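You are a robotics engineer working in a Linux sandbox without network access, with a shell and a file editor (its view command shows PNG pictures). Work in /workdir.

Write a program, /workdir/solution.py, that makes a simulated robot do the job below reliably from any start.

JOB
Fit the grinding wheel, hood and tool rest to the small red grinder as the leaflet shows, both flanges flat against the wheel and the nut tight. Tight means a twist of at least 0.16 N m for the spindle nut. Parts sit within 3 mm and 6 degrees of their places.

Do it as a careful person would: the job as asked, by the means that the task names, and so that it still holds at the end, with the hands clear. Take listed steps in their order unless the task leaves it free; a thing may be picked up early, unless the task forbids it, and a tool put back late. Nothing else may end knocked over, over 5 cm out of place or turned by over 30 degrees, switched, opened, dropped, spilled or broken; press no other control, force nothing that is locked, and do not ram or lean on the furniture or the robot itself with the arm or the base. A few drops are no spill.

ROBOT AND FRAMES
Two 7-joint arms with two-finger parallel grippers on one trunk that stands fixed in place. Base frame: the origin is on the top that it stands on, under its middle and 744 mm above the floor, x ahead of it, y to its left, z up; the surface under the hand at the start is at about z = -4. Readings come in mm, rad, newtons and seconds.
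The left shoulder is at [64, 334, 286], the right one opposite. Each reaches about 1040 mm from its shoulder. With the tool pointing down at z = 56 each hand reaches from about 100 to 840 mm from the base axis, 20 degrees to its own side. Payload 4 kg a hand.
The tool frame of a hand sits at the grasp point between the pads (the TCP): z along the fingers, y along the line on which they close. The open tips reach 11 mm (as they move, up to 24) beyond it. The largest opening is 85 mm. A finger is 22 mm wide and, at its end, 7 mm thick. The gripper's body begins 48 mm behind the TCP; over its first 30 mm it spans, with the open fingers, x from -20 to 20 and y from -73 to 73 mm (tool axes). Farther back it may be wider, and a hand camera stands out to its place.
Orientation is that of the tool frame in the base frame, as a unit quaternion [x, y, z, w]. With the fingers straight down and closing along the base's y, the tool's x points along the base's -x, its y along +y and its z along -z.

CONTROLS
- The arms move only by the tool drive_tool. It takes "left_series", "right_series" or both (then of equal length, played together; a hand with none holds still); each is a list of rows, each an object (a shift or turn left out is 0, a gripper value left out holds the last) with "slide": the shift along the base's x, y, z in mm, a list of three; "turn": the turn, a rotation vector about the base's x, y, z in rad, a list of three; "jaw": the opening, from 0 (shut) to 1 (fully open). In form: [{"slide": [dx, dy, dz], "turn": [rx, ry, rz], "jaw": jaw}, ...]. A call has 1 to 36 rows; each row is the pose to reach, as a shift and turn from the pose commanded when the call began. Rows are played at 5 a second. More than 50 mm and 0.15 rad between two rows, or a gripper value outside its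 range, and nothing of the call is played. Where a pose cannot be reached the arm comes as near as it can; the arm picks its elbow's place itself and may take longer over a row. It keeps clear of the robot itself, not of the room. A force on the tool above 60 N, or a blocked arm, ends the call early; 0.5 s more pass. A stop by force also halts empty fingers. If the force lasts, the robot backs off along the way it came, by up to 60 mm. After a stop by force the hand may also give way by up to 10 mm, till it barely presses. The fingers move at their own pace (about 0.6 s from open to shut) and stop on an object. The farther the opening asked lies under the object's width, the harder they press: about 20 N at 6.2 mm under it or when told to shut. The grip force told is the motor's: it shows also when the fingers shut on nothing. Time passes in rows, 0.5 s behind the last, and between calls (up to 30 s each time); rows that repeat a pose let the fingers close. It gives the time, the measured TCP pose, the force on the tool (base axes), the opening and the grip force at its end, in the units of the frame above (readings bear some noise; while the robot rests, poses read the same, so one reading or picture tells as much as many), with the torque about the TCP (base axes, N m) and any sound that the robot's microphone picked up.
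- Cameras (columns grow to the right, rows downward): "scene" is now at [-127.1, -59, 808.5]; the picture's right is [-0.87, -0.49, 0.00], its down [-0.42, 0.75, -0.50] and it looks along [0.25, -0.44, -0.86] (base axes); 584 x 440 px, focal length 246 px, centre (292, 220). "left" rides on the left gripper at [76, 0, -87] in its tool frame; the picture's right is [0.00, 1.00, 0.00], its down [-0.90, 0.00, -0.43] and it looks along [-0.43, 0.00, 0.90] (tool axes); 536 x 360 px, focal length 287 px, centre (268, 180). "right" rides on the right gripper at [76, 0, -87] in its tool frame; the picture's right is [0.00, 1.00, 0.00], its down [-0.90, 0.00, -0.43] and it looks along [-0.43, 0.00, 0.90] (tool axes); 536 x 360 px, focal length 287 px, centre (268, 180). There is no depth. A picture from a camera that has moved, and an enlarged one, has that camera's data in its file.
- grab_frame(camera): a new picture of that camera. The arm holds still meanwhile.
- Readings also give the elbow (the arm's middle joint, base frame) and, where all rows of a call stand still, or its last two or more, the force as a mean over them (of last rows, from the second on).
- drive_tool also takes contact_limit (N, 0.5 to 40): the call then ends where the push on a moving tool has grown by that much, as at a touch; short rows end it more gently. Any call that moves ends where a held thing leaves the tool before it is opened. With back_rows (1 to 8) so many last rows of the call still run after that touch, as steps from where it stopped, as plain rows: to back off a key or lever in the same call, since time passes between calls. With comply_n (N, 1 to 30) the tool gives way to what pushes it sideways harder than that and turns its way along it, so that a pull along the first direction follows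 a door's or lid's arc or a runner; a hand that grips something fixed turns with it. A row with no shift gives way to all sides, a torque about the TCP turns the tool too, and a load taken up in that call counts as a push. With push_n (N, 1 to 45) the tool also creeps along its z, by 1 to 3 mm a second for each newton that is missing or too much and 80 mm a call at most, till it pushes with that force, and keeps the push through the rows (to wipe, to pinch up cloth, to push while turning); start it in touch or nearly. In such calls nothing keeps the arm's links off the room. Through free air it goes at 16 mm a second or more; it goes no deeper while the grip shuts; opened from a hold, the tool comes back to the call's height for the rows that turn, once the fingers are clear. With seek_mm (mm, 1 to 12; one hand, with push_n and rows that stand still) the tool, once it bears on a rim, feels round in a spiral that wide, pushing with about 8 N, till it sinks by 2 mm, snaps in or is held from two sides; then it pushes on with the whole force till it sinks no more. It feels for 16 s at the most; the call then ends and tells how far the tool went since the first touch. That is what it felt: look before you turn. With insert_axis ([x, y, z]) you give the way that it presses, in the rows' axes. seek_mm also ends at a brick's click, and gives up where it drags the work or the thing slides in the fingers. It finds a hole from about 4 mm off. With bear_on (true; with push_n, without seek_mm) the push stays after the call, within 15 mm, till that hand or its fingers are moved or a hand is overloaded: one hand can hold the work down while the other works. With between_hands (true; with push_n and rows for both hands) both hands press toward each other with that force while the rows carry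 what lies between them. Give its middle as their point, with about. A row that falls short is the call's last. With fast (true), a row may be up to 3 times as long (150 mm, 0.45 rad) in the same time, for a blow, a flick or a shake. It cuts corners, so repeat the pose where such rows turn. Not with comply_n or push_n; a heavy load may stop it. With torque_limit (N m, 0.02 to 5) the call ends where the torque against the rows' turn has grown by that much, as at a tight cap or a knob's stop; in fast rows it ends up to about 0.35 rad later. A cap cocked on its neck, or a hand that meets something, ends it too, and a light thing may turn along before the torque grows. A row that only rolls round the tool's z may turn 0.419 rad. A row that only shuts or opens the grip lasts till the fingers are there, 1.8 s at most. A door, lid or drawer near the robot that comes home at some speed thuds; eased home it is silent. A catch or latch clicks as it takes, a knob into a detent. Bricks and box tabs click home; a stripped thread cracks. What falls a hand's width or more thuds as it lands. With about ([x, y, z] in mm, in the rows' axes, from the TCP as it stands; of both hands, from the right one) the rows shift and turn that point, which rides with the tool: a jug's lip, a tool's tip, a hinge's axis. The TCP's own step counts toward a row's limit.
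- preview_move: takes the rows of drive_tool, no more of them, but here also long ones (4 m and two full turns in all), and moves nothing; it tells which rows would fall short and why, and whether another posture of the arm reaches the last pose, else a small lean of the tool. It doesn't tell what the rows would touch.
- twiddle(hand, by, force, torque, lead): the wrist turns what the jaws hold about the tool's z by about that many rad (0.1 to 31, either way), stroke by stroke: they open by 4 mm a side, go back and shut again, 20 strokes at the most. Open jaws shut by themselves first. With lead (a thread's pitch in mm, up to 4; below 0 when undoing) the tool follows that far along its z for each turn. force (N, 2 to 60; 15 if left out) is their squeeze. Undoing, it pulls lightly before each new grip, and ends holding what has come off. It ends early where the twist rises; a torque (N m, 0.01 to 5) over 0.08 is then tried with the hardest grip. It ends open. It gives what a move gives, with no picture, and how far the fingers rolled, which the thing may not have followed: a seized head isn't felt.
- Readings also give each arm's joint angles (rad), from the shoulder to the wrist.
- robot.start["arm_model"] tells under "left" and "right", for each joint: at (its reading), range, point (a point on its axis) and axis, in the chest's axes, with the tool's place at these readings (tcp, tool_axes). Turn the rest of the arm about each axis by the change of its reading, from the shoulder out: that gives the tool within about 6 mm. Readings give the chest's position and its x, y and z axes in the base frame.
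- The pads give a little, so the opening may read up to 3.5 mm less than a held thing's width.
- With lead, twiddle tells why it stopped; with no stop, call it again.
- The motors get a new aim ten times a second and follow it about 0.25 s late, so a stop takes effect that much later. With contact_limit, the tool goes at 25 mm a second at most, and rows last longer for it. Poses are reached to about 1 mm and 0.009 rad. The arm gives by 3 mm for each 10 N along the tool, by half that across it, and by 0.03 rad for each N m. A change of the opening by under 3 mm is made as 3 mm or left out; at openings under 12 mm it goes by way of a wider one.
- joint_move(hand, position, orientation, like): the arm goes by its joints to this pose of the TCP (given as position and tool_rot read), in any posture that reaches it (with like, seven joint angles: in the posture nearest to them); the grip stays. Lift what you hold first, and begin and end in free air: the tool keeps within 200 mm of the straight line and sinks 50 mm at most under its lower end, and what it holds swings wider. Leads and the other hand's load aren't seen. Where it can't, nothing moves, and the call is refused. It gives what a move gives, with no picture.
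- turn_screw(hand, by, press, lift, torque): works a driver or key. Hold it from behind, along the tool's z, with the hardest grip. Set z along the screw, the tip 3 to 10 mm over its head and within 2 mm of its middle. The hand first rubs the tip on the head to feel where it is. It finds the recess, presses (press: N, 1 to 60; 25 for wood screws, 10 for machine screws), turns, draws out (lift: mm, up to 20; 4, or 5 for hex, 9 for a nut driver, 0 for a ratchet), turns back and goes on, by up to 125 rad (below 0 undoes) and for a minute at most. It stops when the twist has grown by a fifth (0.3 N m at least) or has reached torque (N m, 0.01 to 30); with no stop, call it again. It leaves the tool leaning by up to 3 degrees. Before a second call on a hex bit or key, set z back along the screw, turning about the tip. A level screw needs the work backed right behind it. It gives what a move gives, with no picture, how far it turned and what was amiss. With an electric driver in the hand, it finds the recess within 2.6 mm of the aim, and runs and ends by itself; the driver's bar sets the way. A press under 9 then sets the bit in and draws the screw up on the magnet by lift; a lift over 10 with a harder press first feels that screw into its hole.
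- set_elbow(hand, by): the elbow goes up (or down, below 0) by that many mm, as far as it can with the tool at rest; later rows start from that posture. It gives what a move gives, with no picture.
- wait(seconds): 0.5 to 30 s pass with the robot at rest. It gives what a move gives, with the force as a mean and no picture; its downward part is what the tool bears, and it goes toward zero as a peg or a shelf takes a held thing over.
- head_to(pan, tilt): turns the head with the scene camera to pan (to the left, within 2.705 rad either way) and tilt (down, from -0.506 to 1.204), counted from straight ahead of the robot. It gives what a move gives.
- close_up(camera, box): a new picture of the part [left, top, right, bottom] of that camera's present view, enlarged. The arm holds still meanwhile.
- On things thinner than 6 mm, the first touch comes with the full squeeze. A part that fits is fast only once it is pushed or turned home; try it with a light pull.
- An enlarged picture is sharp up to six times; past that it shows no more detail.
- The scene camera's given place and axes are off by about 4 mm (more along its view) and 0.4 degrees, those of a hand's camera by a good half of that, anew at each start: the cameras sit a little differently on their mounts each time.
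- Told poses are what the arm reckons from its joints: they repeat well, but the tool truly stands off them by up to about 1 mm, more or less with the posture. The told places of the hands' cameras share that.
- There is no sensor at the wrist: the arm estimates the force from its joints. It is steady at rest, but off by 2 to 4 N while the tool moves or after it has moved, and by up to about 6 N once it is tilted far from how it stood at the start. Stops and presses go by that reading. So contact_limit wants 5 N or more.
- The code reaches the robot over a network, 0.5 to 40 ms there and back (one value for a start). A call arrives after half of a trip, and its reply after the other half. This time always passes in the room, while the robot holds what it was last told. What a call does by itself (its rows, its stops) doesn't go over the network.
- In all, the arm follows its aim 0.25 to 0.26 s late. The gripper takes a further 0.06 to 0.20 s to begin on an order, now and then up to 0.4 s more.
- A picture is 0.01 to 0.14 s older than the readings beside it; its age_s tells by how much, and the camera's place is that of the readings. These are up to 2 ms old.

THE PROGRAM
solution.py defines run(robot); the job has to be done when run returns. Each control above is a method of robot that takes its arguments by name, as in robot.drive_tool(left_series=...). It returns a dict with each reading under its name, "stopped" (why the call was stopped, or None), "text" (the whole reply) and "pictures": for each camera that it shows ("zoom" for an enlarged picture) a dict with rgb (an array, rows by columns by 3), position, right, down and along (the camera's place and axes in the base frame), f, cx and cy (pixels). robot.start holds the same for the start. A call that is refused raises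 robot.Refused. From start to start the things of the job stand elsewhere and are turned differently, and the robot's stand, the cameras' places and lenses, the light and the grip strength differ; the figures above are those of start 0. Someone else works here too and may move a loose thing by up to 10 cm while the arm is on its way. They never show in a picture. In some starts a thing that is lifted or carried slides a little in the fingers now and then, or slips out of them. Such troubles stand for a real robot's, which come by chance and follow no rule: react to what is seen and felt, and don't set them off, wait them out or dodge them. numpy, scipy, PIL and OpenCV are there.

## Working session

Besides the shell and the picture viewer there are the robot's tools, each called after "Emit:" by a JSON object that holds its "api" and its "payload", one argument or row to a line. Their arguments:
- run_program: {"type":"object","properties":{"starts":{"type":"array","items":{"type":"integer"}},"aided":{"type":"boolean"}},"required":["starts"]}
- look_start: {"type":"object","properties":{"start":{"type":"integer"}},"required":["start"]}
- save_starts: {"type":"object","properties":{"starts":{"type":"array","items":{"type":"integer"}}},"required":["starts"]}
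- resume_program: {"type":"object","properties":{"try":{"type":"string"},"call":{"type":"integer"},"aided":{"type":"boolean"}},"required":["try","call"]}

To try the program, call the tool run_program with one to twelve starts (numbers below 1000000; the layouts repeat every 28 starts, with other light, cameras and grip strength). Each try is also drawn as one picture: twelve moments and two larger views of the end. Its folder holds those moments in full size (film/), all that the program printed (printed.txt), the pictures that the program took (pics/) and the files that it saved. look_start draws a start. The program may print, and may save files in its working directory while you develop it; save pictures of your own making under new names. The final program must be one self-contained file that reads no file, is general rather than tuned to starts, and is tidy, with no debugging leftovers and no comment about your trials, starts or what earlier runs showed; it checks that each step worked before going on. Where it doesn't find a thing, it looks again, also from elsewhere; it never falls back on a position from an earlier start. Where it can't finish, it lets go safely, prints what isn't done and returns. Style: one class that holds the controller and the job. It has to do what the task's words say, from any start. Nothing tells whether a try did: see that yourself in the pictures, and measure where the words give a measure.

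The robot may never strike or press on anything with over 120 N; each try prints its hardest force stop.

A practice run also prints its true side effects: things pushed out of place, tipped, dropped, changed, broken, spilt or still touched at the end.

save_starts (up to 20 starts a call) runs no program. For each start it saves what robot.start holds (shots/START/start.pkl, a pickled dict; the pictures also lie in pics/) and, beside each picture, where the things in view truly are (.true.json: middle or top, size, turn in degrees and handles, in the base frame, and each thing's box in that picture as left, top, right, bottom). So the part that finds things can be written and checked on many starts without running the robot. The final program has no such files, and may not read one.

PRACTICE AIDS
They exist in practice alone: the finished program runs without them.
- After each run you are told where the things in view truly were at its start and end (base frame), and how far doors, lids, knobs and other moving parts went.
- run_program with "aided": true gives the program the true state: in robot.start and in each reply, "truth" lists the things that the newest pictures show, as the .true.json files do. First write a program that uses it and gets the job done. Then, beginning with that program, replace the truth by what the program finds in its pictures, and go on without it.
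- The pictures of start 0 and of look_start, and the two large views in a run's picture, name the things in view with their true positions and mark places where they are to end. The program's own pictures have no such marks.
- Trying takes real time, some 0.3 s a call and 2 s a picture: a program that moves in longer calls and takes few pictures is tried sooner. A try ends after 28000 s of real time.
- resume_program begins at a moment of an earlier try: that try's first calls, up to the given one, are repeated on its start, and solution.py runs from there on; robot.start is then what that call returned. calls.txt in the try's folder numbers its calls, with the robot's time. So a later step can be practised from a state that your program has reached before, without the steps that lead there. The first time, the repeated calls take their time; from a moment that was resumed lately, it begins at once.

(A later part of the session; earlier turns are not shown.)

```bash
cd /workdir; cut -c1-170 runs/019_start1/log.txt | grep -vE "fit.*(calib|spot|measure_gr)|jm|search|travel"
```

```text
  24    25 note leaflet 4 [ 801.  -395.4   -4. ] y87.7 t0.0 k0.937 
  24    25 note leaflet 5 [700.7 441.9  -4. ] y97.2 t0.0 k0.966 
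  30    36 note grinder [ 315.8 -436.6   95. ] y-83.1 t0.0 k0.931 
  35    43 note grinder [ 316.1 -437.1   94.9] y-83.1 t0.0 k0.930 
  40    47 note grinder [ 316.1 -436.6   91.4] y-83.1 t0.0 k0.944 
  45    54 note grinder [ 316.  -436.6   91.6] y-83.2 t0.0 k0.944 
  50    59 note hood [159.6 -62.8  56.7] y-107.0 t0.7 k0.944 ERR [-0.5  0.7  0.1] true [181.0, -70.0, 66.0] yaw -107.0 tilt 2
  56    63 note tool rest [ 365.4 -174.6   42.2] y88.8 t0.0 k0.944 ERR [ 0.4  0.4 -6.5] true [365.0, -175.0, 26.0] yaw 89.0 tilt 0
  62    72 note rack [ 356.1 -673.7   -1.8] y-69.0 t0.0 k0.944 ERR [0.1 1.3 0.3] true [356.0, -675.0, 13.0] yaw -69.0 tilt 0
  62    72 PLAN collar right cost 0.35 grasp [ 3.   0.  19.9] [1. 0. 0.] pick tilt 0.00 roll 0.0
  66    81   fit 40 sight_collar share 0.81 129 [ 314.4 -564.4   17.5] y-69.6 t0.0 k0.944 f1433 [ 0.3 -0.3 -2.8 -0.  -0.  -9.9 -0. ]
  66    81 sight collar [ 314.4 -564.4   17.5] y-69.6 t0.0 k1.000 ERR [ 0.4  0.6 -0.5] true [314.0, -565.0, 18.0] yaw 21.0 tilt 90
  68    82   fit 41 sight_collar share 0.86 127 [ 314.  -564.4   17.5] y-69.6 t0.0 k0.944 f1229 [-0.4  0.1 21.1 -0.  -0.  -0.3  0. ]
  68    82 sight collar [ 314.  -564.4   17.5] y-69.6 t0.0 k1.000 ERR [ 0.   0.6 -0.5] true [314.0, -565.0, 18.0] yaw 21.0 tilt 90
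  77    91   fit 42 measure_held_collar share 0.76 134 [ 325.8 -519.2   90.5] y-83.9 t0.4 k0.944 f849 [-0.8  0.2  0.3  0.   7.8 14.7 -0. ]
  77    91 held collar [-3.7  0.2 20.6] ERR [-0.2  0.8 -1.5] true [326.0, -520.0, 92.0] yaw 6.0 tilt 90 G [ 315.6 -436.4   92. ] y-83.1 t0.0 k0.944
  78    92   push 99 lag [-0.3  0.3  0.4] F [-0.5  1.1  0.1] w 21.7
  79    94   push 60.5 lag [-0.2  0.2 -0.2] F [ 0.3 -0.5  0.7] w 21.7
  80    94   push 56.5 lag [0.6 0.1 0.3] F [0.1 0.8 0.9] w 21.7
  81   101   push -3.0 lag [ 2.7  0.1 -0.1] F [7.  0.7 0.4] w 21.7
  86   105   fit 44 sight_collar share 0.83 125 [ 316.7 -443.3   91.8] y-83.6 t0.3 k0.944 f1249 [  0.8  -0.  -37.4  -0.    5.6  -8.   -0. ]
  86   105 sight collar [ 316.7 -443.3   91.8] y-83.6 t0.3 k1.000 ERR [ 0.7  0.7 -0.2] true [316.0, -444.0, 92.0] yaw 7.0 tilt 90
  86   105 OFF collar 0.7 0.010 [ 0.6  0.2 -0.2]
  86   105 PLAN inner flange right cost 0.00 grasp [ 0.   0.  13.5] [1. 0. 0.] pick tilt 0.00 roll 0.0
  90   109   fit 45 sight_innerflange share 0.78 144 [ 329.3 -603.9   29.3] y-69.0 t0.0 k0.944 f1433 [ 0.1 -0.6 34.8 -0.  -0.   0.4  0. ]
  90   109   fit 46 sight_innerflange share 0.40 214 [ 329.3 -603.9   29.3] y111.0 t0.0 k0.944 f1433 [ 0.1 -0.6 36.9 -0.  -0.   0.9  0. ]
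  90   109 sight inner flange [ 329.3 -603.9   29.3] y-69.0 t0.0 k1.000 ERR [ 0.4  0.3 -0.7] true [328.0, -602.0, 30.0] yaw -159.0 tilt 90
  92   110   fit 47 sight_innerflange share 0.84 131 [ 329.  -604.    29.5] y-69.1 t0.0 k0.944 f1090 [ -0.3  -0.1 182.1  -0.   -0.   -0.4   0. ]
  92   110   fit 48 sight_innerflange share 0.42 211 [ 329.  -603.9   29.5] y111.0 t0.0 k0.944 f1090 [ -0.3  -0.  124.5  -0.   -0.    0.3   0. ]
  92   110 sight inner flange [ 329.  -604.    29.5] y-69.1 t0.0 k1.000 ERR [ 0.1  0.2 -0.5] true [328.0, -602.0, 30.0] yaw -159.0 tilt 90
 101   121   fit 49 measure_held_innerflange share 0.88 147 [ 326.2 -520.8   92.1] y-82.8 t0.6 k0.944 f692 [ 0.3 -0.2 -0.4 -0.   8.6 -2.4  0. ]
 101   121 held inner flange [ 0.4 -0.2 12.9] ERR [0.9 0.5 0. ] true [325.0, -519.0, 92.0] yaw -173.0 tilt 91 G [ 316.  -436.6   92.1] y-83.0 t0.0 k0.944
 102   122   push 99 lag [ 0.1 -0.7 -0.5] F [0.5 0.8 1.2] w 45.2
 103   123   push 47.8 lag [ 0.3  0.2 -0. ] F [0.5 0.9 0.1] w 45.2
 104   124   push 43.8 lag [ 0.5 -0.6 -0.2] F [-0.3  1.7 -0.3] w 45.2
 105   130   push -3.0 lag [3.7 0.1 0.5] F [ 9.6  0.5 -0.9] w 45.2
 110   134   fit 51 sight_innerflange share 0.90 133 [ 318.3 -457.2   92.4] y-83.2 t0.1 k0.944 f1090 [   0.2   -0.3 -117.2   -0.     2.2   -2.5   -0. ]
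 110   134   fit 52 sight_innerflange share 0.51 203 [ 318.3 -457.2   92.5] y96.8 t0.1 k0.944 f1090 [   0.2   -0.3 -103.7    0.     2.5   -2.3   -0. ]
 110   134 sight inner flange [ 318.3 -457.2   92.4] y-83.2 t0.1 k1.000 ERR [0.  0.1 0.5] true [318.0, -455.0, 92.0] yaw -173.0 tilt 90
 110   134 OFF inner flange 1.0 0.003 [ 0.9 -0.2  0.4]
 110   134 PLAN bush right cost 0.27 grasp [ 9.  0. 21.] [1. 0. 0.] pick tilt 0.00 roll 0.0
 114   139   fit 53 sight_bush share 0.79 167 [ 344.4 -643.7   15.9] y-69.1 t0.0 k0.944 f1433 [ 0.2 -0.8  8.1  0.   0.  -0.6  0. ]
 114   139 sight bush [ 344.4 -643.7   15.9] y-69.1 t0.0 k1.000 ERR [ 0.4  0.3 -0.1] true [344.0, -644.0, 16.0] yaw 21.0 tilt 90
 116   140   fit 54 sight_bush share 0.83 166 [ 344.4 -643.7   15.9] y-69.1 t0.0 k0.944 f1270 [-0.   0.1 23.   0.   0.  -0.3  0. ]
 116   140 sight bush [ 344.4 -643.7   15.9] y-69.1 t0.0 k1.000 ERR [ 0.4  0.3 -0.1] true [344.0, -644.0, 16.0] yaw 21.0 tilt 90
 125   150   fit 55 measure_held_bush share 0.79 169 [ 326.9 -520.6   92.9] y-83.6 t0.3 k0.944 f882 [ 0.1 -0.3 -0.8  0.  -3.9 15.6  0. ]
 125   150 held bush [-8.6 -0.3 20.1] ERR [ 0.9  0.4 -0.1] true [326.0, -521.0, 93.0] yaw 7.0 tilt 90 G [ 315.9 -436.6   92.3] y-83.1 t0.0 k0.944
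 126   151   push 99 lag [-0.3 -0.4 -0.1] F [0.7 0.9 1.2] w 18.2
 127   153   push 38.3 lag [ 0.4 -0.4 -0. ] F [0.3 1.9 0.8] w 18.2
 128   154   push 34.3 lag [ 0.2 -0.4 -0.2] F [1.4 1.2 0.2] w 18.2
 129   158   push -3.0 lag [3.5 0.3 0.5] F [ 8.2 -0.3 -0.7] w 18.2
 134   163   fit 57 sight_bush share 0.87 163 [ 319.6 -467.2   92.6] y-83.1 t0.1 k0.944 f1259 [  0.7  -0.4 -86.5  -0.    2.1  -1.1  -0. ]
 134   163 sight bush [ 319.6 -467.2   92.6] y-83.1 t0.1 k1.000 ERR [ 0.6 -0.2  0.6] true [319.0, -467.0, 92.0] yaw 7.0 tilt 90
 134   163 OFF bush 1.3 0.002 [1.3 0.1 0.4]
 134   163 PLAN wheel right cost 0.00 grasp [ 0.   0.  52.4] [ 0. -1.  0.] pick tilt 0.00 roll 0.0
 138   167   fit 58 sight_wheel share 0.59 98 [ 394.8 -776.6   65.6] y-68.9 t0.0 k0.944 f656 [ -0.2  -1.1 -71.5  -0.   -0.    2.   -0. ]
 138   167 sight wheel [ 394.8 -776.6   65.6] y-68.9 t0.0 k1.000 ERR [-0.2 -0.6 -0.4] true [395.0, -776.0, 66.0] yaw 21.0 tilt 90
 140   168   fit 59 sight_wheel share 0.56 90 [ 394.9 -776.4   65.5] y-68.7 t0.0 k0.944 f467 [  0.1   0.2 -45.   -0.   -0.    3.7  -0. ]
 140   168 sight wheel [ 394.9 -776.4   65.5] y-68.7 t0.0 k1.000 ERR [-0.1 -0.4 -0.5] true [395.0, -776.0, 66.0] yaw 21.0 tilt 90
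 149   180   fit 60 measure_held_wheel share 0.70 86 [ 325.5 -521.2   91.6] y-83.1 t0.3 k0.944 f355 [-0.3 -0.4  0.3  4.3 -0.   2.9 -0. ]
 149   180 held wheel [-0.5 -0.4 53. ] ERR [ 0.5 -0.2 -0.4] true [325.0, -521.0, 92.0] yaw 7.0 tilt 90 G [ 315.8 -437.4   91.7] y-83.2 t0.0 k0.944
 150   180   push 99 lag [-0.4 -0.3  0. ] F [ 1.   0.6 -2.7] w 15.2
 151   182   push 38.3 lag [ 0.1 -0.2 -0.1] F [ 0.5  0.7 -2.9] w 15.2
 152   183   push 34.3 lag [ 0.1 -0.2 -0.7] F [-0.2  1.9 -2.6] w 15.2
 153   186   push 11.7 lag [ 0.2 -0.3 -0.2] F [ 1.5  1.4 -1.8] w 15.2
 154   187   push 7.7 lag [ 0.4 -0.2  0.4] F [ 1.9  0.6 -2.8] w 15.2
 155   189   push -3.0 lag [ 3.  -0.2  0.4] F [ 6.6 -0.6 -2.3] w 15.2
 160   193   fit 62 sight_wheel share 0.68 90 [ 319.4 -467.6   91.9] y-83.2 t0.1 k0.944 f470 [   0.1    0.  -154.7    0.    -1.4   -1.3   -0. ]
 160   193 sight wheel [ 319.4 -467.6   91.9] y-83.2 t0.1 k1.000 ERR [ 0.4 -0.6  0.9] true [319.0, -467.0, 91.0] yaw 7.0 tilt 90
 160   193 OFF wheel 0.8 0.002 [ 0.7 -0.1  0.3]
 160   193 PLAN outer flange right cost 1.58 grasp [15.2  0.  14.7] [ 0.9  0.  -0.4] pick tilt 0.00 roll 0.0
 164   200   fit 63 sight_outerflange share 0.78 212 [ 361.5 -687.9   29.3] y-69.1 t0.0 k0.944 f1433 [ 0.3 -0.8  9.2 -0.  -0.  -1.   0. ]
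 164   200   fit 64 sight_outerflange share 0.62 130 [ 361.4 -687.9   29.3] y111.0 t0.0 k0.944 f1433 [ 0.2 -0.8 22.4 -0.  -0.   0.4  0. ]
 164   200 sight outer flange [ 361.5 -687.9   29.3] y-69.1 t0.0 k1.000 ERR [ 0.3 -0.1 -0.7] true [362.0, -690.0, 30.0] yaw 21.0 tilt 90
 166   201   fit 65 sight_outerflange share 0.79 210 [ 361.4 -687.8   29.3] y-69.2 t0.0 k0.944 f920 [ -0.    0.2 -24.7   0.    0.   -1.   -0. ]
 166   201   fit 66 sight_outerflange share 0.65 129 [ 361.4 -687.7   29.3] y110.9 t0.0 k0.944 f920 [-0.1  0.3 -6.2  0.   0.  -0.  -0. ]
 166   201 sight outer flange [ 361.4 -687.8   29.3] y-69.2 t0.0 k1.000 ERR [ 0.3  0.  -0.7] true [362.0, -690.0, 30.0] yaw 21.0 tilt 90
 175   211   fit 67 measure_held_outerflange share 0.78 225 [ 324.4 -516.3   91.5] y-83.0 t0.0 k0.944 f633 [-0.4  0.4 -0.4 -0.9 -3.1 -2.2  0. ]
 175   211 held outer flange [-8.6  0.4 19.6] ERR [-0.3  0.4  0.5] true [325.0, -519.0, 91.0] yaw 7.0 tilt 90 G [ 315.6 -436.9   92.4] y-83.2 t0.0 k0.944
 176   212   push 99 lag [-0.3 -0.7  0.1] F [2.4 1.  0.8] w 45.2
 177   214   push 23.2 lag [ 0.  -0.4 -0.1] F [2.1 0.7 1.1] w 45.2
 178   215   push 19.2 lag [ 0.4 -0.8  0.2] F [2.1 0.  0.8] w 45.2
 179   218   push -3.0 lag [ 4.2 -0.1  0.1] F [ 9.   1.8 -0.5] w 45.2
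 184   222   fit 69 sight_outerflange share 0.77 205 [ 320.8 -477.8   92.2] y-83.2 t0.4 k0.944 f930 [   0.4    0.3 -159.2   -0.     6.4   -1.    -0. ]
 184   222   fit 70 sight_outerflange share 0.71 133 [ 320.8 -477.8   92.3] y96.7 t0.2 k0.944 f930 [   0.4    0.3 -115.9   -0.     3.9   -2.1   -0. ]
 184   222 sight outer flange [ 320.8 -477.8   92.2] y-83.2 t0.4 k1.000 ERR [ 0.  -0.2  0.2] true [321.0, -480.0, 92.0] yaw 7.0 tilt 90
 184   222 OFF outer flange 1.7 0.006 [ 1.6  0.3 -0.2]
 184   222 PLAN nut right cost 0.06 grasp [ 0.   0.  15.8] [1. 0. 0.] pick tilt 0.00 roll 0.15
 188   226   fit 71 sight_nut share 0.80 122 [ 376.7 -727.4   22.8] y-69.1 t0.0 k0.944 f1433 [  0.3  -0.4 103.1  -0.   -0.   -0.9   0. ]
 188   226 sight nut [ 376.7 -727.4   22.8] y-69.1 t0.0 k1.000 ERR [ 0.7  0.6 -0.2] true [376.0, -728.0, 23.0] yaw 21.0 tilt 90
 190   227   fit 72 sight_nut share 0.79 116 [ 376.5 -727.4   23. ] y-69.2 t0.0 k0.944 f1122 [ -0.3  -0.  177.   -0.   -0.   -1.9   0. ]
 190   227 sight nut [ 376.5 -727.4   23. ] y-69.2 t0.0 k1.000 ERR [ 0.5  0.6 -0. ] true [376.0, -728.0, 23.0] yaw 21.0 tilt 90
 199   238   fit 73 measure_held_nut share 0.88 126 [ 324.8 -519.    92.9] y-82.9 t8.6 k0.944 f753 [-0.3  0.1 -0.3 -0.  -0.  -4.8  0. ]
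 199   238 held nut [ 0.5  0.1 16.1] ERR [ 0.8 -0.   0.9] true [324.0, -519.0, 92.0] yaw 7.0 tilt 90 G [ 315.7 -436.8   92.4] y-83.0 t0.0 k0.944
 200   239   push 99 lag [-0.6 -0.8 -0.1] F [ 0.7 -0.2  1. ] w 31.9
 201   240   push 13.8 lag [-0.1 -0.7 -0.1] F [0.8 1.9 0.3] w 31.9
 202   241   push 9.8 lag [ 0.4 -0.2 -0. ] F [3.1 1.  0.7] w 31.9
 203   242   push 5.0 lag [ 5.1 -0.3 -0. ] F [12.9  0.1 -1.2] w 31.9
 204   244   push 5.0 lag [ 4.8 -0.   0. ] F [14.2  1.8 -0.3] w 31.9
 365   527 TWISTS [  9  20  16   4  10   9  -5  -2   6  -1   1  -4   8  13  20 -11  29   5   0   4  -1  18  -3   3   0  -4  23  34  -5  -4  15  17  39   7   2  25  22  40
 367   528   fit 76 sight_nut share 0.77 104 [ 322.  -490.3   92.7] y-83.3 t0.1 k0.944 f1064 [  1.    0.  194.3   0.   -1.3  -1.7   0. ]
 367   528 sight nut [ 322.  -490.3   92.7] y-83.3 t0.1 k1.000 ERR [-0.  -0.3  0.7] true [322.0, -490.0, 92.0] yaw 7.0 tilt 90
 367   528 OFF nut 1.0 0.002 [1.  0.  0.2]
 367   528 PLAN hood right cost 0.00 grasp [-0.  58.1 41.7] [ 0.  1. -0.] pick tilt 0.01 roll 0
 371   534   fit 77 sight_hood share 0.91 178 [161.  -63.1  55.6] y-107.0 t2.0 k0.944 f531 [  1.5  -0.2  -1.1  -9.7 -21.3   0.5  -0. ]
 371   534 sight hood [161.  -63.1  55.6] y-107.0 t2.0 k1.000 ERR [ 0.8  0.6 -0.5] true [181.0, -70.0, 66.0] yaw -107.0 tilt 2
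 373   536   fit 78 sight_hood share 0.90 177 [161.1 -63.2  55.8] y-107.1 t2.5 k0.944 f379 [  0.1  -0.1   0.3  -1.  -10.3  -0.9   0. ]
 373   536 sight hood [161.1 -63.2  55.8] y-107.1 t2.5 k1.000 ERR [ 0.7  0.5 -0.1] true [181.0, -70.0, 66.0] yaw -107.0 tilt 2
 382   549   fit 79 measure_held_hood share 0.81 113 [ 318.3 -466.7  127.9] y-83.0 t0.5 k0.944 f386 [-0.6 -0.3  0.1  6.8 -8.6 -5.  -0. ]
 382   549 held hood [-57.9  -0.3  41.3] ERR [ 0.2 -0.  -0.1] true [340.0, -464.0, 137.0] yaw -83.0 tilt 0 G [ 315.3 -437.3   92.7] y-83.1 t0.0 k0.944
 383   550   push 99 lag [-0.3  0.5  0.6] F [0.3 1.5 1. ] w 30.0
 384   552   push 18.7 lag [-0.6  0.   0.4] F [0.9 0.5 0.4] w 30.0
 385   553   push 14.7 lag [-0.7  0.1  0.2] F [ 0.5 -0.6 -0.1] w 30.0
 386   555   push -3.0 lag [-0.2  0.2  1.9] F [-0.6  0.5  4.8] w 30.0
 391   559   fit 81 sight_hood share 0.90 178 [ 318.  -467.2   89.3] y-83.1 t3.0 k0.944 f382 [-0.1 -1.  -2.4 51.6  1.3  1.2 -0. ]
 391   559 sight hood [ 318.  -467.2   89.3] y-83.1 t3.0 k1.000 ERR [0.3 0.4 0.6] true [339.0, -465.0, 99.0] yaw -83.0 tilt 2
 391   559 OFF hood 3.5 0.052 [-0.2 -0.9 -3.4]
 391   559 PLAN hood right cost 0.00 grasp [-0.  58.1 41.7] [ 0.  1. -0.] pick tilt 0.05 roll 0
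 395   562   fit 82 sight_hood share 0.91 180 [ 317.7 -467.    88.9] y-83.1 t3.3 k0.944 f529 [-0.3  0.2 -0.4  1.4 -5.5 -0.9 -0. ]
 395   562 sight hood [ 317.7 -467.    88.9] y-83.1 t3.3 k1.000 ERR [-0.   0.6  0.3] true [339.0, -465.0, 99.0] yaw -83.0 tilt 2
 397   564   fit 83 sight_hood share 0.89 179 [ 317.9 -467.2   89.2] y-83.0 t3.4 k0.944 f381 [ 0.2 -0.3  0.3 -1.8 -2.3  1.6  0. ]
 397   564 sight hood [ 317.9 -467.2   89.2] y-83.0 t3.4 k1.000 ERR [0.2 0.4 0.7] true [339.0, -465.0, 99.0] yaw -83.0 tilt 2
 406   573   fit 84 measure_held_hood share 0.86 115 [ 317.  -467.5  128.5] y-82.8 t1.1 k0.944 f385 [ -0.5   0.   -0.2 -11.  -19.1  -4.4  -0. ]
 406   573 held hood [-57.5   0.   41.4] ERR [-0.   0.3  0.3] true [339.0, -465.0, 137.0] yaw -83.0 tilt 1 G [ 315.2 -437.2   92.9] y-83.1 t0.0 k0.944
 407   574   push 99 lag [-0.5 -0.9  0.1] F [ 1.1  0.6 -0.8] w 30.0
 408   576   push 18.7 lag [-0.3 -0.8 -0. ] F [ 1.   0.9 -0.2] w 30.0
 409   577   push 14.7 lag [-0.1 -0.6 -0. ] F [-0.5  1.4  0.3] w 30.0
 410   579   push -3.0 lag [ 0.1 -0.5  2.5] F [-0.5  0.3  7.1] w 30.0
 415   584   fit 86 sight_hood share 0.90 193 [ 318.  -467.1   89.3] y-83.1 t3.4 k0.944 f381 [ -0.2  -0.4  -2.9  57.5 -14.7   1.3  -0. ]
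 415   584 sight hood [ 318.  -467.1   89.3] y-83.1 t3.4 k1.000 ERR [ 0.3 -0.3  0.7] true [339.0, -464.0, 99.0] yaw -83.0 tilt 3
 415   584 OFF hood 3.6 0.059 [-0.2 -0.8 -3.6]
 415   584 PLAN hood right cost 0.01 grasp [-0.  58.1 41.7] [ 0.  1. -0.] pick tilt 0.06 roll 0
 419   587   fit 87 sight_hood share 0.90 180 [ 317.9 -466.7   88.9] y-83.1 t3.6 k0.944 f529 [-0.1  0.4 -0.4  2.1 -3.2 -0.3 -0. ]
 419   587 sight hood [ 317.9 -466.7   88.9] y-83.1 t3.6 k1.000 ERR [0.1 0.  0.4] true [339.0, -464.0, 99.0] yaw -83.0 tilt 3
 421   588   fit 88 sight_hood share 0.88 179 [ 317.9 -466.9   89.1] y-83.1 t3.6 k0.944 f378 [ 0.  -0.2  0.2  0.6 -0.4 -0.4  0. ]
 421   588 sight hood [ 317.9 -466.9   89.1] y-83.1 t3.6 k1.000 ERR [ 0.1 -0.2  0.6] true [339.0, -464.0, 99.0] yaw -83.0 tilt 3
 430   598   fit 89 measure_held_hood share 0.87 116 [ 316.7 -467.5  128.5] y-82.9 t1.2 k0.944 f385 [ -0.9   0.1  -0.5  -3.3 -21.   -3.7  -0. ]
 430   598 held hood [-58.    0.1  41.1] ERR [-0.3  0.3  1.2] true [339.0, -465.0, 136.0] yaw -83.0 tilt 1 G [ 315.2 -437.1   93. ] y-83.1 t0.0 k0.944
 431   599   push 99 lag [-0.  -0.7 -0.2] F [0.5 1.  0.2] w 30.0
 432   600   push 18.7 lag [-0.9 -0.6 -0.3] F [1.2 1.2 1.8] w 30.0
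 433   601   push 14.7 lag [ 0.1 -0.7 -0.2] F [1.1 1.2 1.2] w 30.0
 434   604   push -3.0 lag [-0.4 -0.4  2.4] F [ 0.9 -0.8  6.9] w 30.0
 439   608   fit 91 sight_hood share 0.90 179 [ 317.8 -466.6   89.4] y-83.1 t3.3 k0.944 f382 [ 0.1 -0.5 -3.  57.  -6.   1.1 -0. ]
 439   608 sight hood [ 317.8 -466.6   89.4] y-83.1 t3.3 k1.000 ERR [0.1 0.  0.7] true [339.0, -464.0, 99.0] yaw -83.0 tilt 2
 439   608 OFF hood 3.8 0.057 [-0.5 -0.9 -3.7]
 439   608 PLAN hood right cost 0.00 grasp [-0.  58.1 41.7] [ 0.  1. -0.] pick tilt 0.06 roll 0
 443   611   fit 92 sight_hood share 0.92 180 [ 317.9 -466.3   88.9] y-83.1 t3.3 k0.944 f529 [ 0.   0.3 -0.5  0.7 -0.4 -0.7 -0. ]
 443   611 sight hood [ 317.9 -466.3   88.9] y-83.1 t3.3 k1.000 ERR [0.1 0.3 0.3] true [339.0, -464.0, 99.0] yaw -83.0 tilt 2
 445   612   fit 93 sight_hood share 0.89 179 [ 317.6 -466.4   88.9] y-83.1 t3.4 k0.944 f379 [-0.2 -0.1  0.   0.5 -2.1  0.4  0. ]
 445   612 sight hood [ 317.6 -466.4   88.9] y-83.1 t3.4 k1.000 ERR [-0.1  0.2  0.4] true [339.0, -464.0, 99.0] yaw -83.0 tilt 2
 454   622   fit 94 measure_held_hood share 0.58 122 [ 322.2 -468.2  128.5] y-82.8 t3.0 k0.944 f383 [  4.1   1.8  -0.3   6.8 -51.8  -4.6   0. ]
 454   622 held hood [-52.5   1.8  42.3] ERR [ 5.5 -0.4 14.5] true [339.0, -465.0, 122.0] yaw -83.0 tilt 1 G [ 315.4 -437.2   93.1] y-83.1 t0.0 k0.944
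 455   623   push 99 lag [-0.4 -0.2 -0. ] F [1.4 3.2 0.4] w 30.0
 456   624   push 18.7 lag [ 0.  -0.1  0.3] F [-0.2  3.1  2.3] w 30.0
 457   625   push 14.7 lag [-0.2  0.2  3.8] F [-0.2  0.4 11.2] w 30.0
 458   627   push 14.7 lag [-0.7 -0.6 -0. ] F [ 1.3  0.7 -0.6] w 30.0
 460   627   fit 96 measure_held_hood share 0.62 122 [ 319.6 -467.1  127. ] y-82.4 t1.7 k0.944 f378 [  1.2   0.5   1.8  -3.1  29.9 -12.9  -0. ]
 460   627 held hood [-51.3   2.4  44.2] ERR [ 5.1 -0.2 14.7] true [336.0, -464.0, 122.0] yaw -83.0 tilt 5 G [ 315.2 -437.    93. ] y-83.1 t0.0 k0.944
 461   628   push 14.7 lag [-0.2 -0.6 -1. ] F [1.7 2.5 1.3] w 30.0
 462   630   push 18.7 lag [-0.3  0.2  0.8] F [-0.5  2.   3.9] w 30.0
 463   631   push 14.7 lag [-0.2 -0.   4. ] F [ 0.8  0.7 12.5] w 30.0
 464   632   push 14.7 lag [-0.9 -0.5  0.1] F [ 0.7  0.9 -1. ] w 30.0
 466   632   fit 98 measure_held_hood share 0.59 122 [ 319.8 -466.6  127.3] y-82.7 t1.8 k0.944 f372 [ 1.5  0.4  1.6  2.9 34.3 -2.4 -0. ]
 466   632 held hood [-49.8   2.8  45.8] ERR [ 5.3 -0.9 15.2] true [336.0, -463.0, 122.0] yaw -84.0 tilt 6 G [ 315.4 -437.3   93. ] y-83.1 t0.0 k0.944
 467   633   push 14.7 lag [0.4 0.2 0.4] F [1.9 2.7 1.3] w 30.0
 468   635   push 18.7 lag [0.5 0.3 1.6] F [2.4 1.5 7. ] w 30.0
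 469   636   push 14.7 lag [0.9 0.4 5. ] F [ 1.1 -0.  14.3] w 30.0
 470   637   push 14.7 lag [-0.9 -0.1 -0.4] F [0.8 0.1 0.8] w 30.0
 472   637   fit 100 measure_held_hood share 0.63 124 [ 319.5 -465.6  126. ] y-81.9 t2.0 k0.944 f366 [  1.    0.7   2.3  -7.8  36.7 -15.8  -0. ]
 472   637 held hood [-48.8   3.5  48.1] ERR [ 5.  -1.5 14.9] true [336.0, -461.0, 121.0] yaw -83.0 tilt 6 G [ 315.3 -436.9   93. ] y-83.1 t0.0 k0.944
 473   638   push 14.7 lag [-0.6 -0.4  0.7] F [-0.3  2.2  3.5] w 30.0
 474   640   push 18.7 lag [-0.9  0.1  2.3] F [-2.5  1.2  8.1] w 30.0
 475   641   push 18.7 lag [-0.3 -0.4 -0.3] F [ 1.1  0.4 -0.5] w 30.0
 477   641   fit 102 measure_held_hood share 0.61 126 [ 319.5 -468.8  126.1] y-82.6 t2.0 k0.944 f361 [  0.9   0.6   2.3  -3.6  33.7 -10.7  -0. ]
 477   641 held hood [-47.9   4.1  50.4] ERR [ 5.  -1.9 14. ] true [336.0, -464.0, 122.0] yaw -85.0 tilt 6 G [ 315.4 -436.9   93. ] y-83.1 t0.0 k0.944
 478   642   push 18.7 lag [-0.6 -0.7 -0.2] F [1.6 0.5 1. ] w 30.0
 479   644   push 18.7 lag [-0.1 -0.5  2.1] F [ 0.2 -0.6  6.9] w 30.0
 480   645   push 14.7 lag [-0.1 -0.5  5.4] F [ 0.  -1.3 13.1] w 30.0
 481   646   push 14.7 lag [-0.1 -0.4 -0.2] F [1.3 0.  0.1] w 30.0
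 483   646   fit 104 measure_held_hood share 0.61 125 [ 321.  -466.7  128.9] y-83.5 t0.3 k0.944 f356 [ 0.6  0.1 -0.7  6.1 -2.   5.6  0. ]
 483   646 held hood [-47.4   4.1  49.7] ERR [ 5.8 -2.2 14.1] true [337.0, -462.0, 124.0] yaw -85.0 tilt 4 G [ 315.4 -437.3   93.1] y-83.1 t0.0 k0.944
 484   647   push 14.7 lag [-0.  -0.2  0.1] F [0.8 3.2 0.5] w 30.0
 485   649   push 18.7 lag [-0.7 -0.1  2.5] F [1.3 2.1 7.2] w 30.0
 486   650   push 18.7 lag [-0.4 -1.   0.1] F [ 1.1  1.9 -0.1] w 30.0
 488   650   fit 106 measure_held_hood share 0.62 126 [ 318.6 -467.6  126.1] y-82.6 t2.7 k0.944 f356 [ 2.5  0.5  2.6 -2.5 49.5 -6.8 -0. ]
 488   650 held hood [-44.8   4.6  52.3] ERR [ 6.  -1.8 14.3] true [334.0, -463.0, 122.0] yaw -84.0 tilt 7 G [ 315.3 -437.1   93. ] y-83.2 t0.0 k0.944
 489   651   push 18.7 lag [ 1.2 -0.2  0.5] F [3.9 0.3 3. ] w 30.0
 490   653   push 18.7 lag [1.5 0.1 2.5] F [3.3 1.7 6.1] w 30.0
 491   654   push 18.7 lag [-0.4 -0.8 -0.6] F [ 1.9  1.3 -0.5] w 30.0
 493   654   fit 108 measure_held_hood share 0.73 154 [ 315.7 -463.5  119.9] y-83.2 t3.9 k0.944 f347 [ -0.9  -0.6   8.5 -14.9  67.    6.   -0. ]
 493   654 held hood [-45.7   4.   60.8] ERR [ 2.8 -1.8  8.4] true [334.0, -459.0, 122.0] yaw -85.0 tilt 6 G [ 315.4 -437.2   93.1] y-83.2 t0.0 k0.944
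 494   655   push 18.7 lag [-0.4 -0.8 -0.2] F [0.3 1.3 1.3] w 30.0
 495   657   push 18.7 lag [-0.7 -0.7 -0.2] F [1.3 2.  0.8] w 30.0
 496   658   push 14.7 lag [-1.1 -0.   1.3] F [-1.5  1.7  4.2] w 30.0
 497   660   push -3.0 lag [-0.6 -0.1  8.5] F [-3.3 -0.9 22.4] w 30.0
 498   662   push -3.0 lag [-0.6 -0.8 -0.1] F [ 2.1  0.7 -0.5] w 30.0
 498   662 !! insert the hood does not go to its seat
 498   662 Traceback (most recent call last):
  File "solution.py", line 1295, in run
    try: _run(robot)
         ~~~~^^^^^^^
  File "solution.py", line 1216, in run
    Fitter(robot).work()
    ~~~~~~~~~~~~~~~~~~^^
  File "solution.py", line 1211, in work
    self.fit_part(name)
    ~~~~~~~~~~~~~^^^^^^
  File "solution.py", line 1193, in fit_part
    self.insert(name, self.take(name).roll)
    ~~~~~~~~~~~^^^^^^^^^^^^^^^^^^^^^^^^^^^^
  File "solution.py", line 1263, in g
    try: r = f(self, *a, **k)
             ~^^^^^^^^^^^^^^^
  File "solution.py", line 1127, in insert
    raise Trouble(f"the {name} does not go to its seat")
<run_path>.Trouble: the hood does not go to its seat

 498   662 cpu 27
```

```bash
cd /workdir && ls && wc -l src/*.py hook.py
```

```text
__pycache__
base.py
dev.py
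ex1.py
ex2.py
fitfing.py
fitgr.py
fithd.py
fitrk.py
hook.py
lay.py
mk.sh
mont.py
old
ov.py
pics
runs
shots
show.py
solution.py
src
start0
tab.py
tmp
   77 src/a_geom.py
  106 src/b_shape.py
   98 src/c_kit.py
  217 src/d_vision.py
  105 src/e_arm.py
   42 src/f_grasp.py
  571 src/g_job.py
   83 hook.py
 1299 total
```

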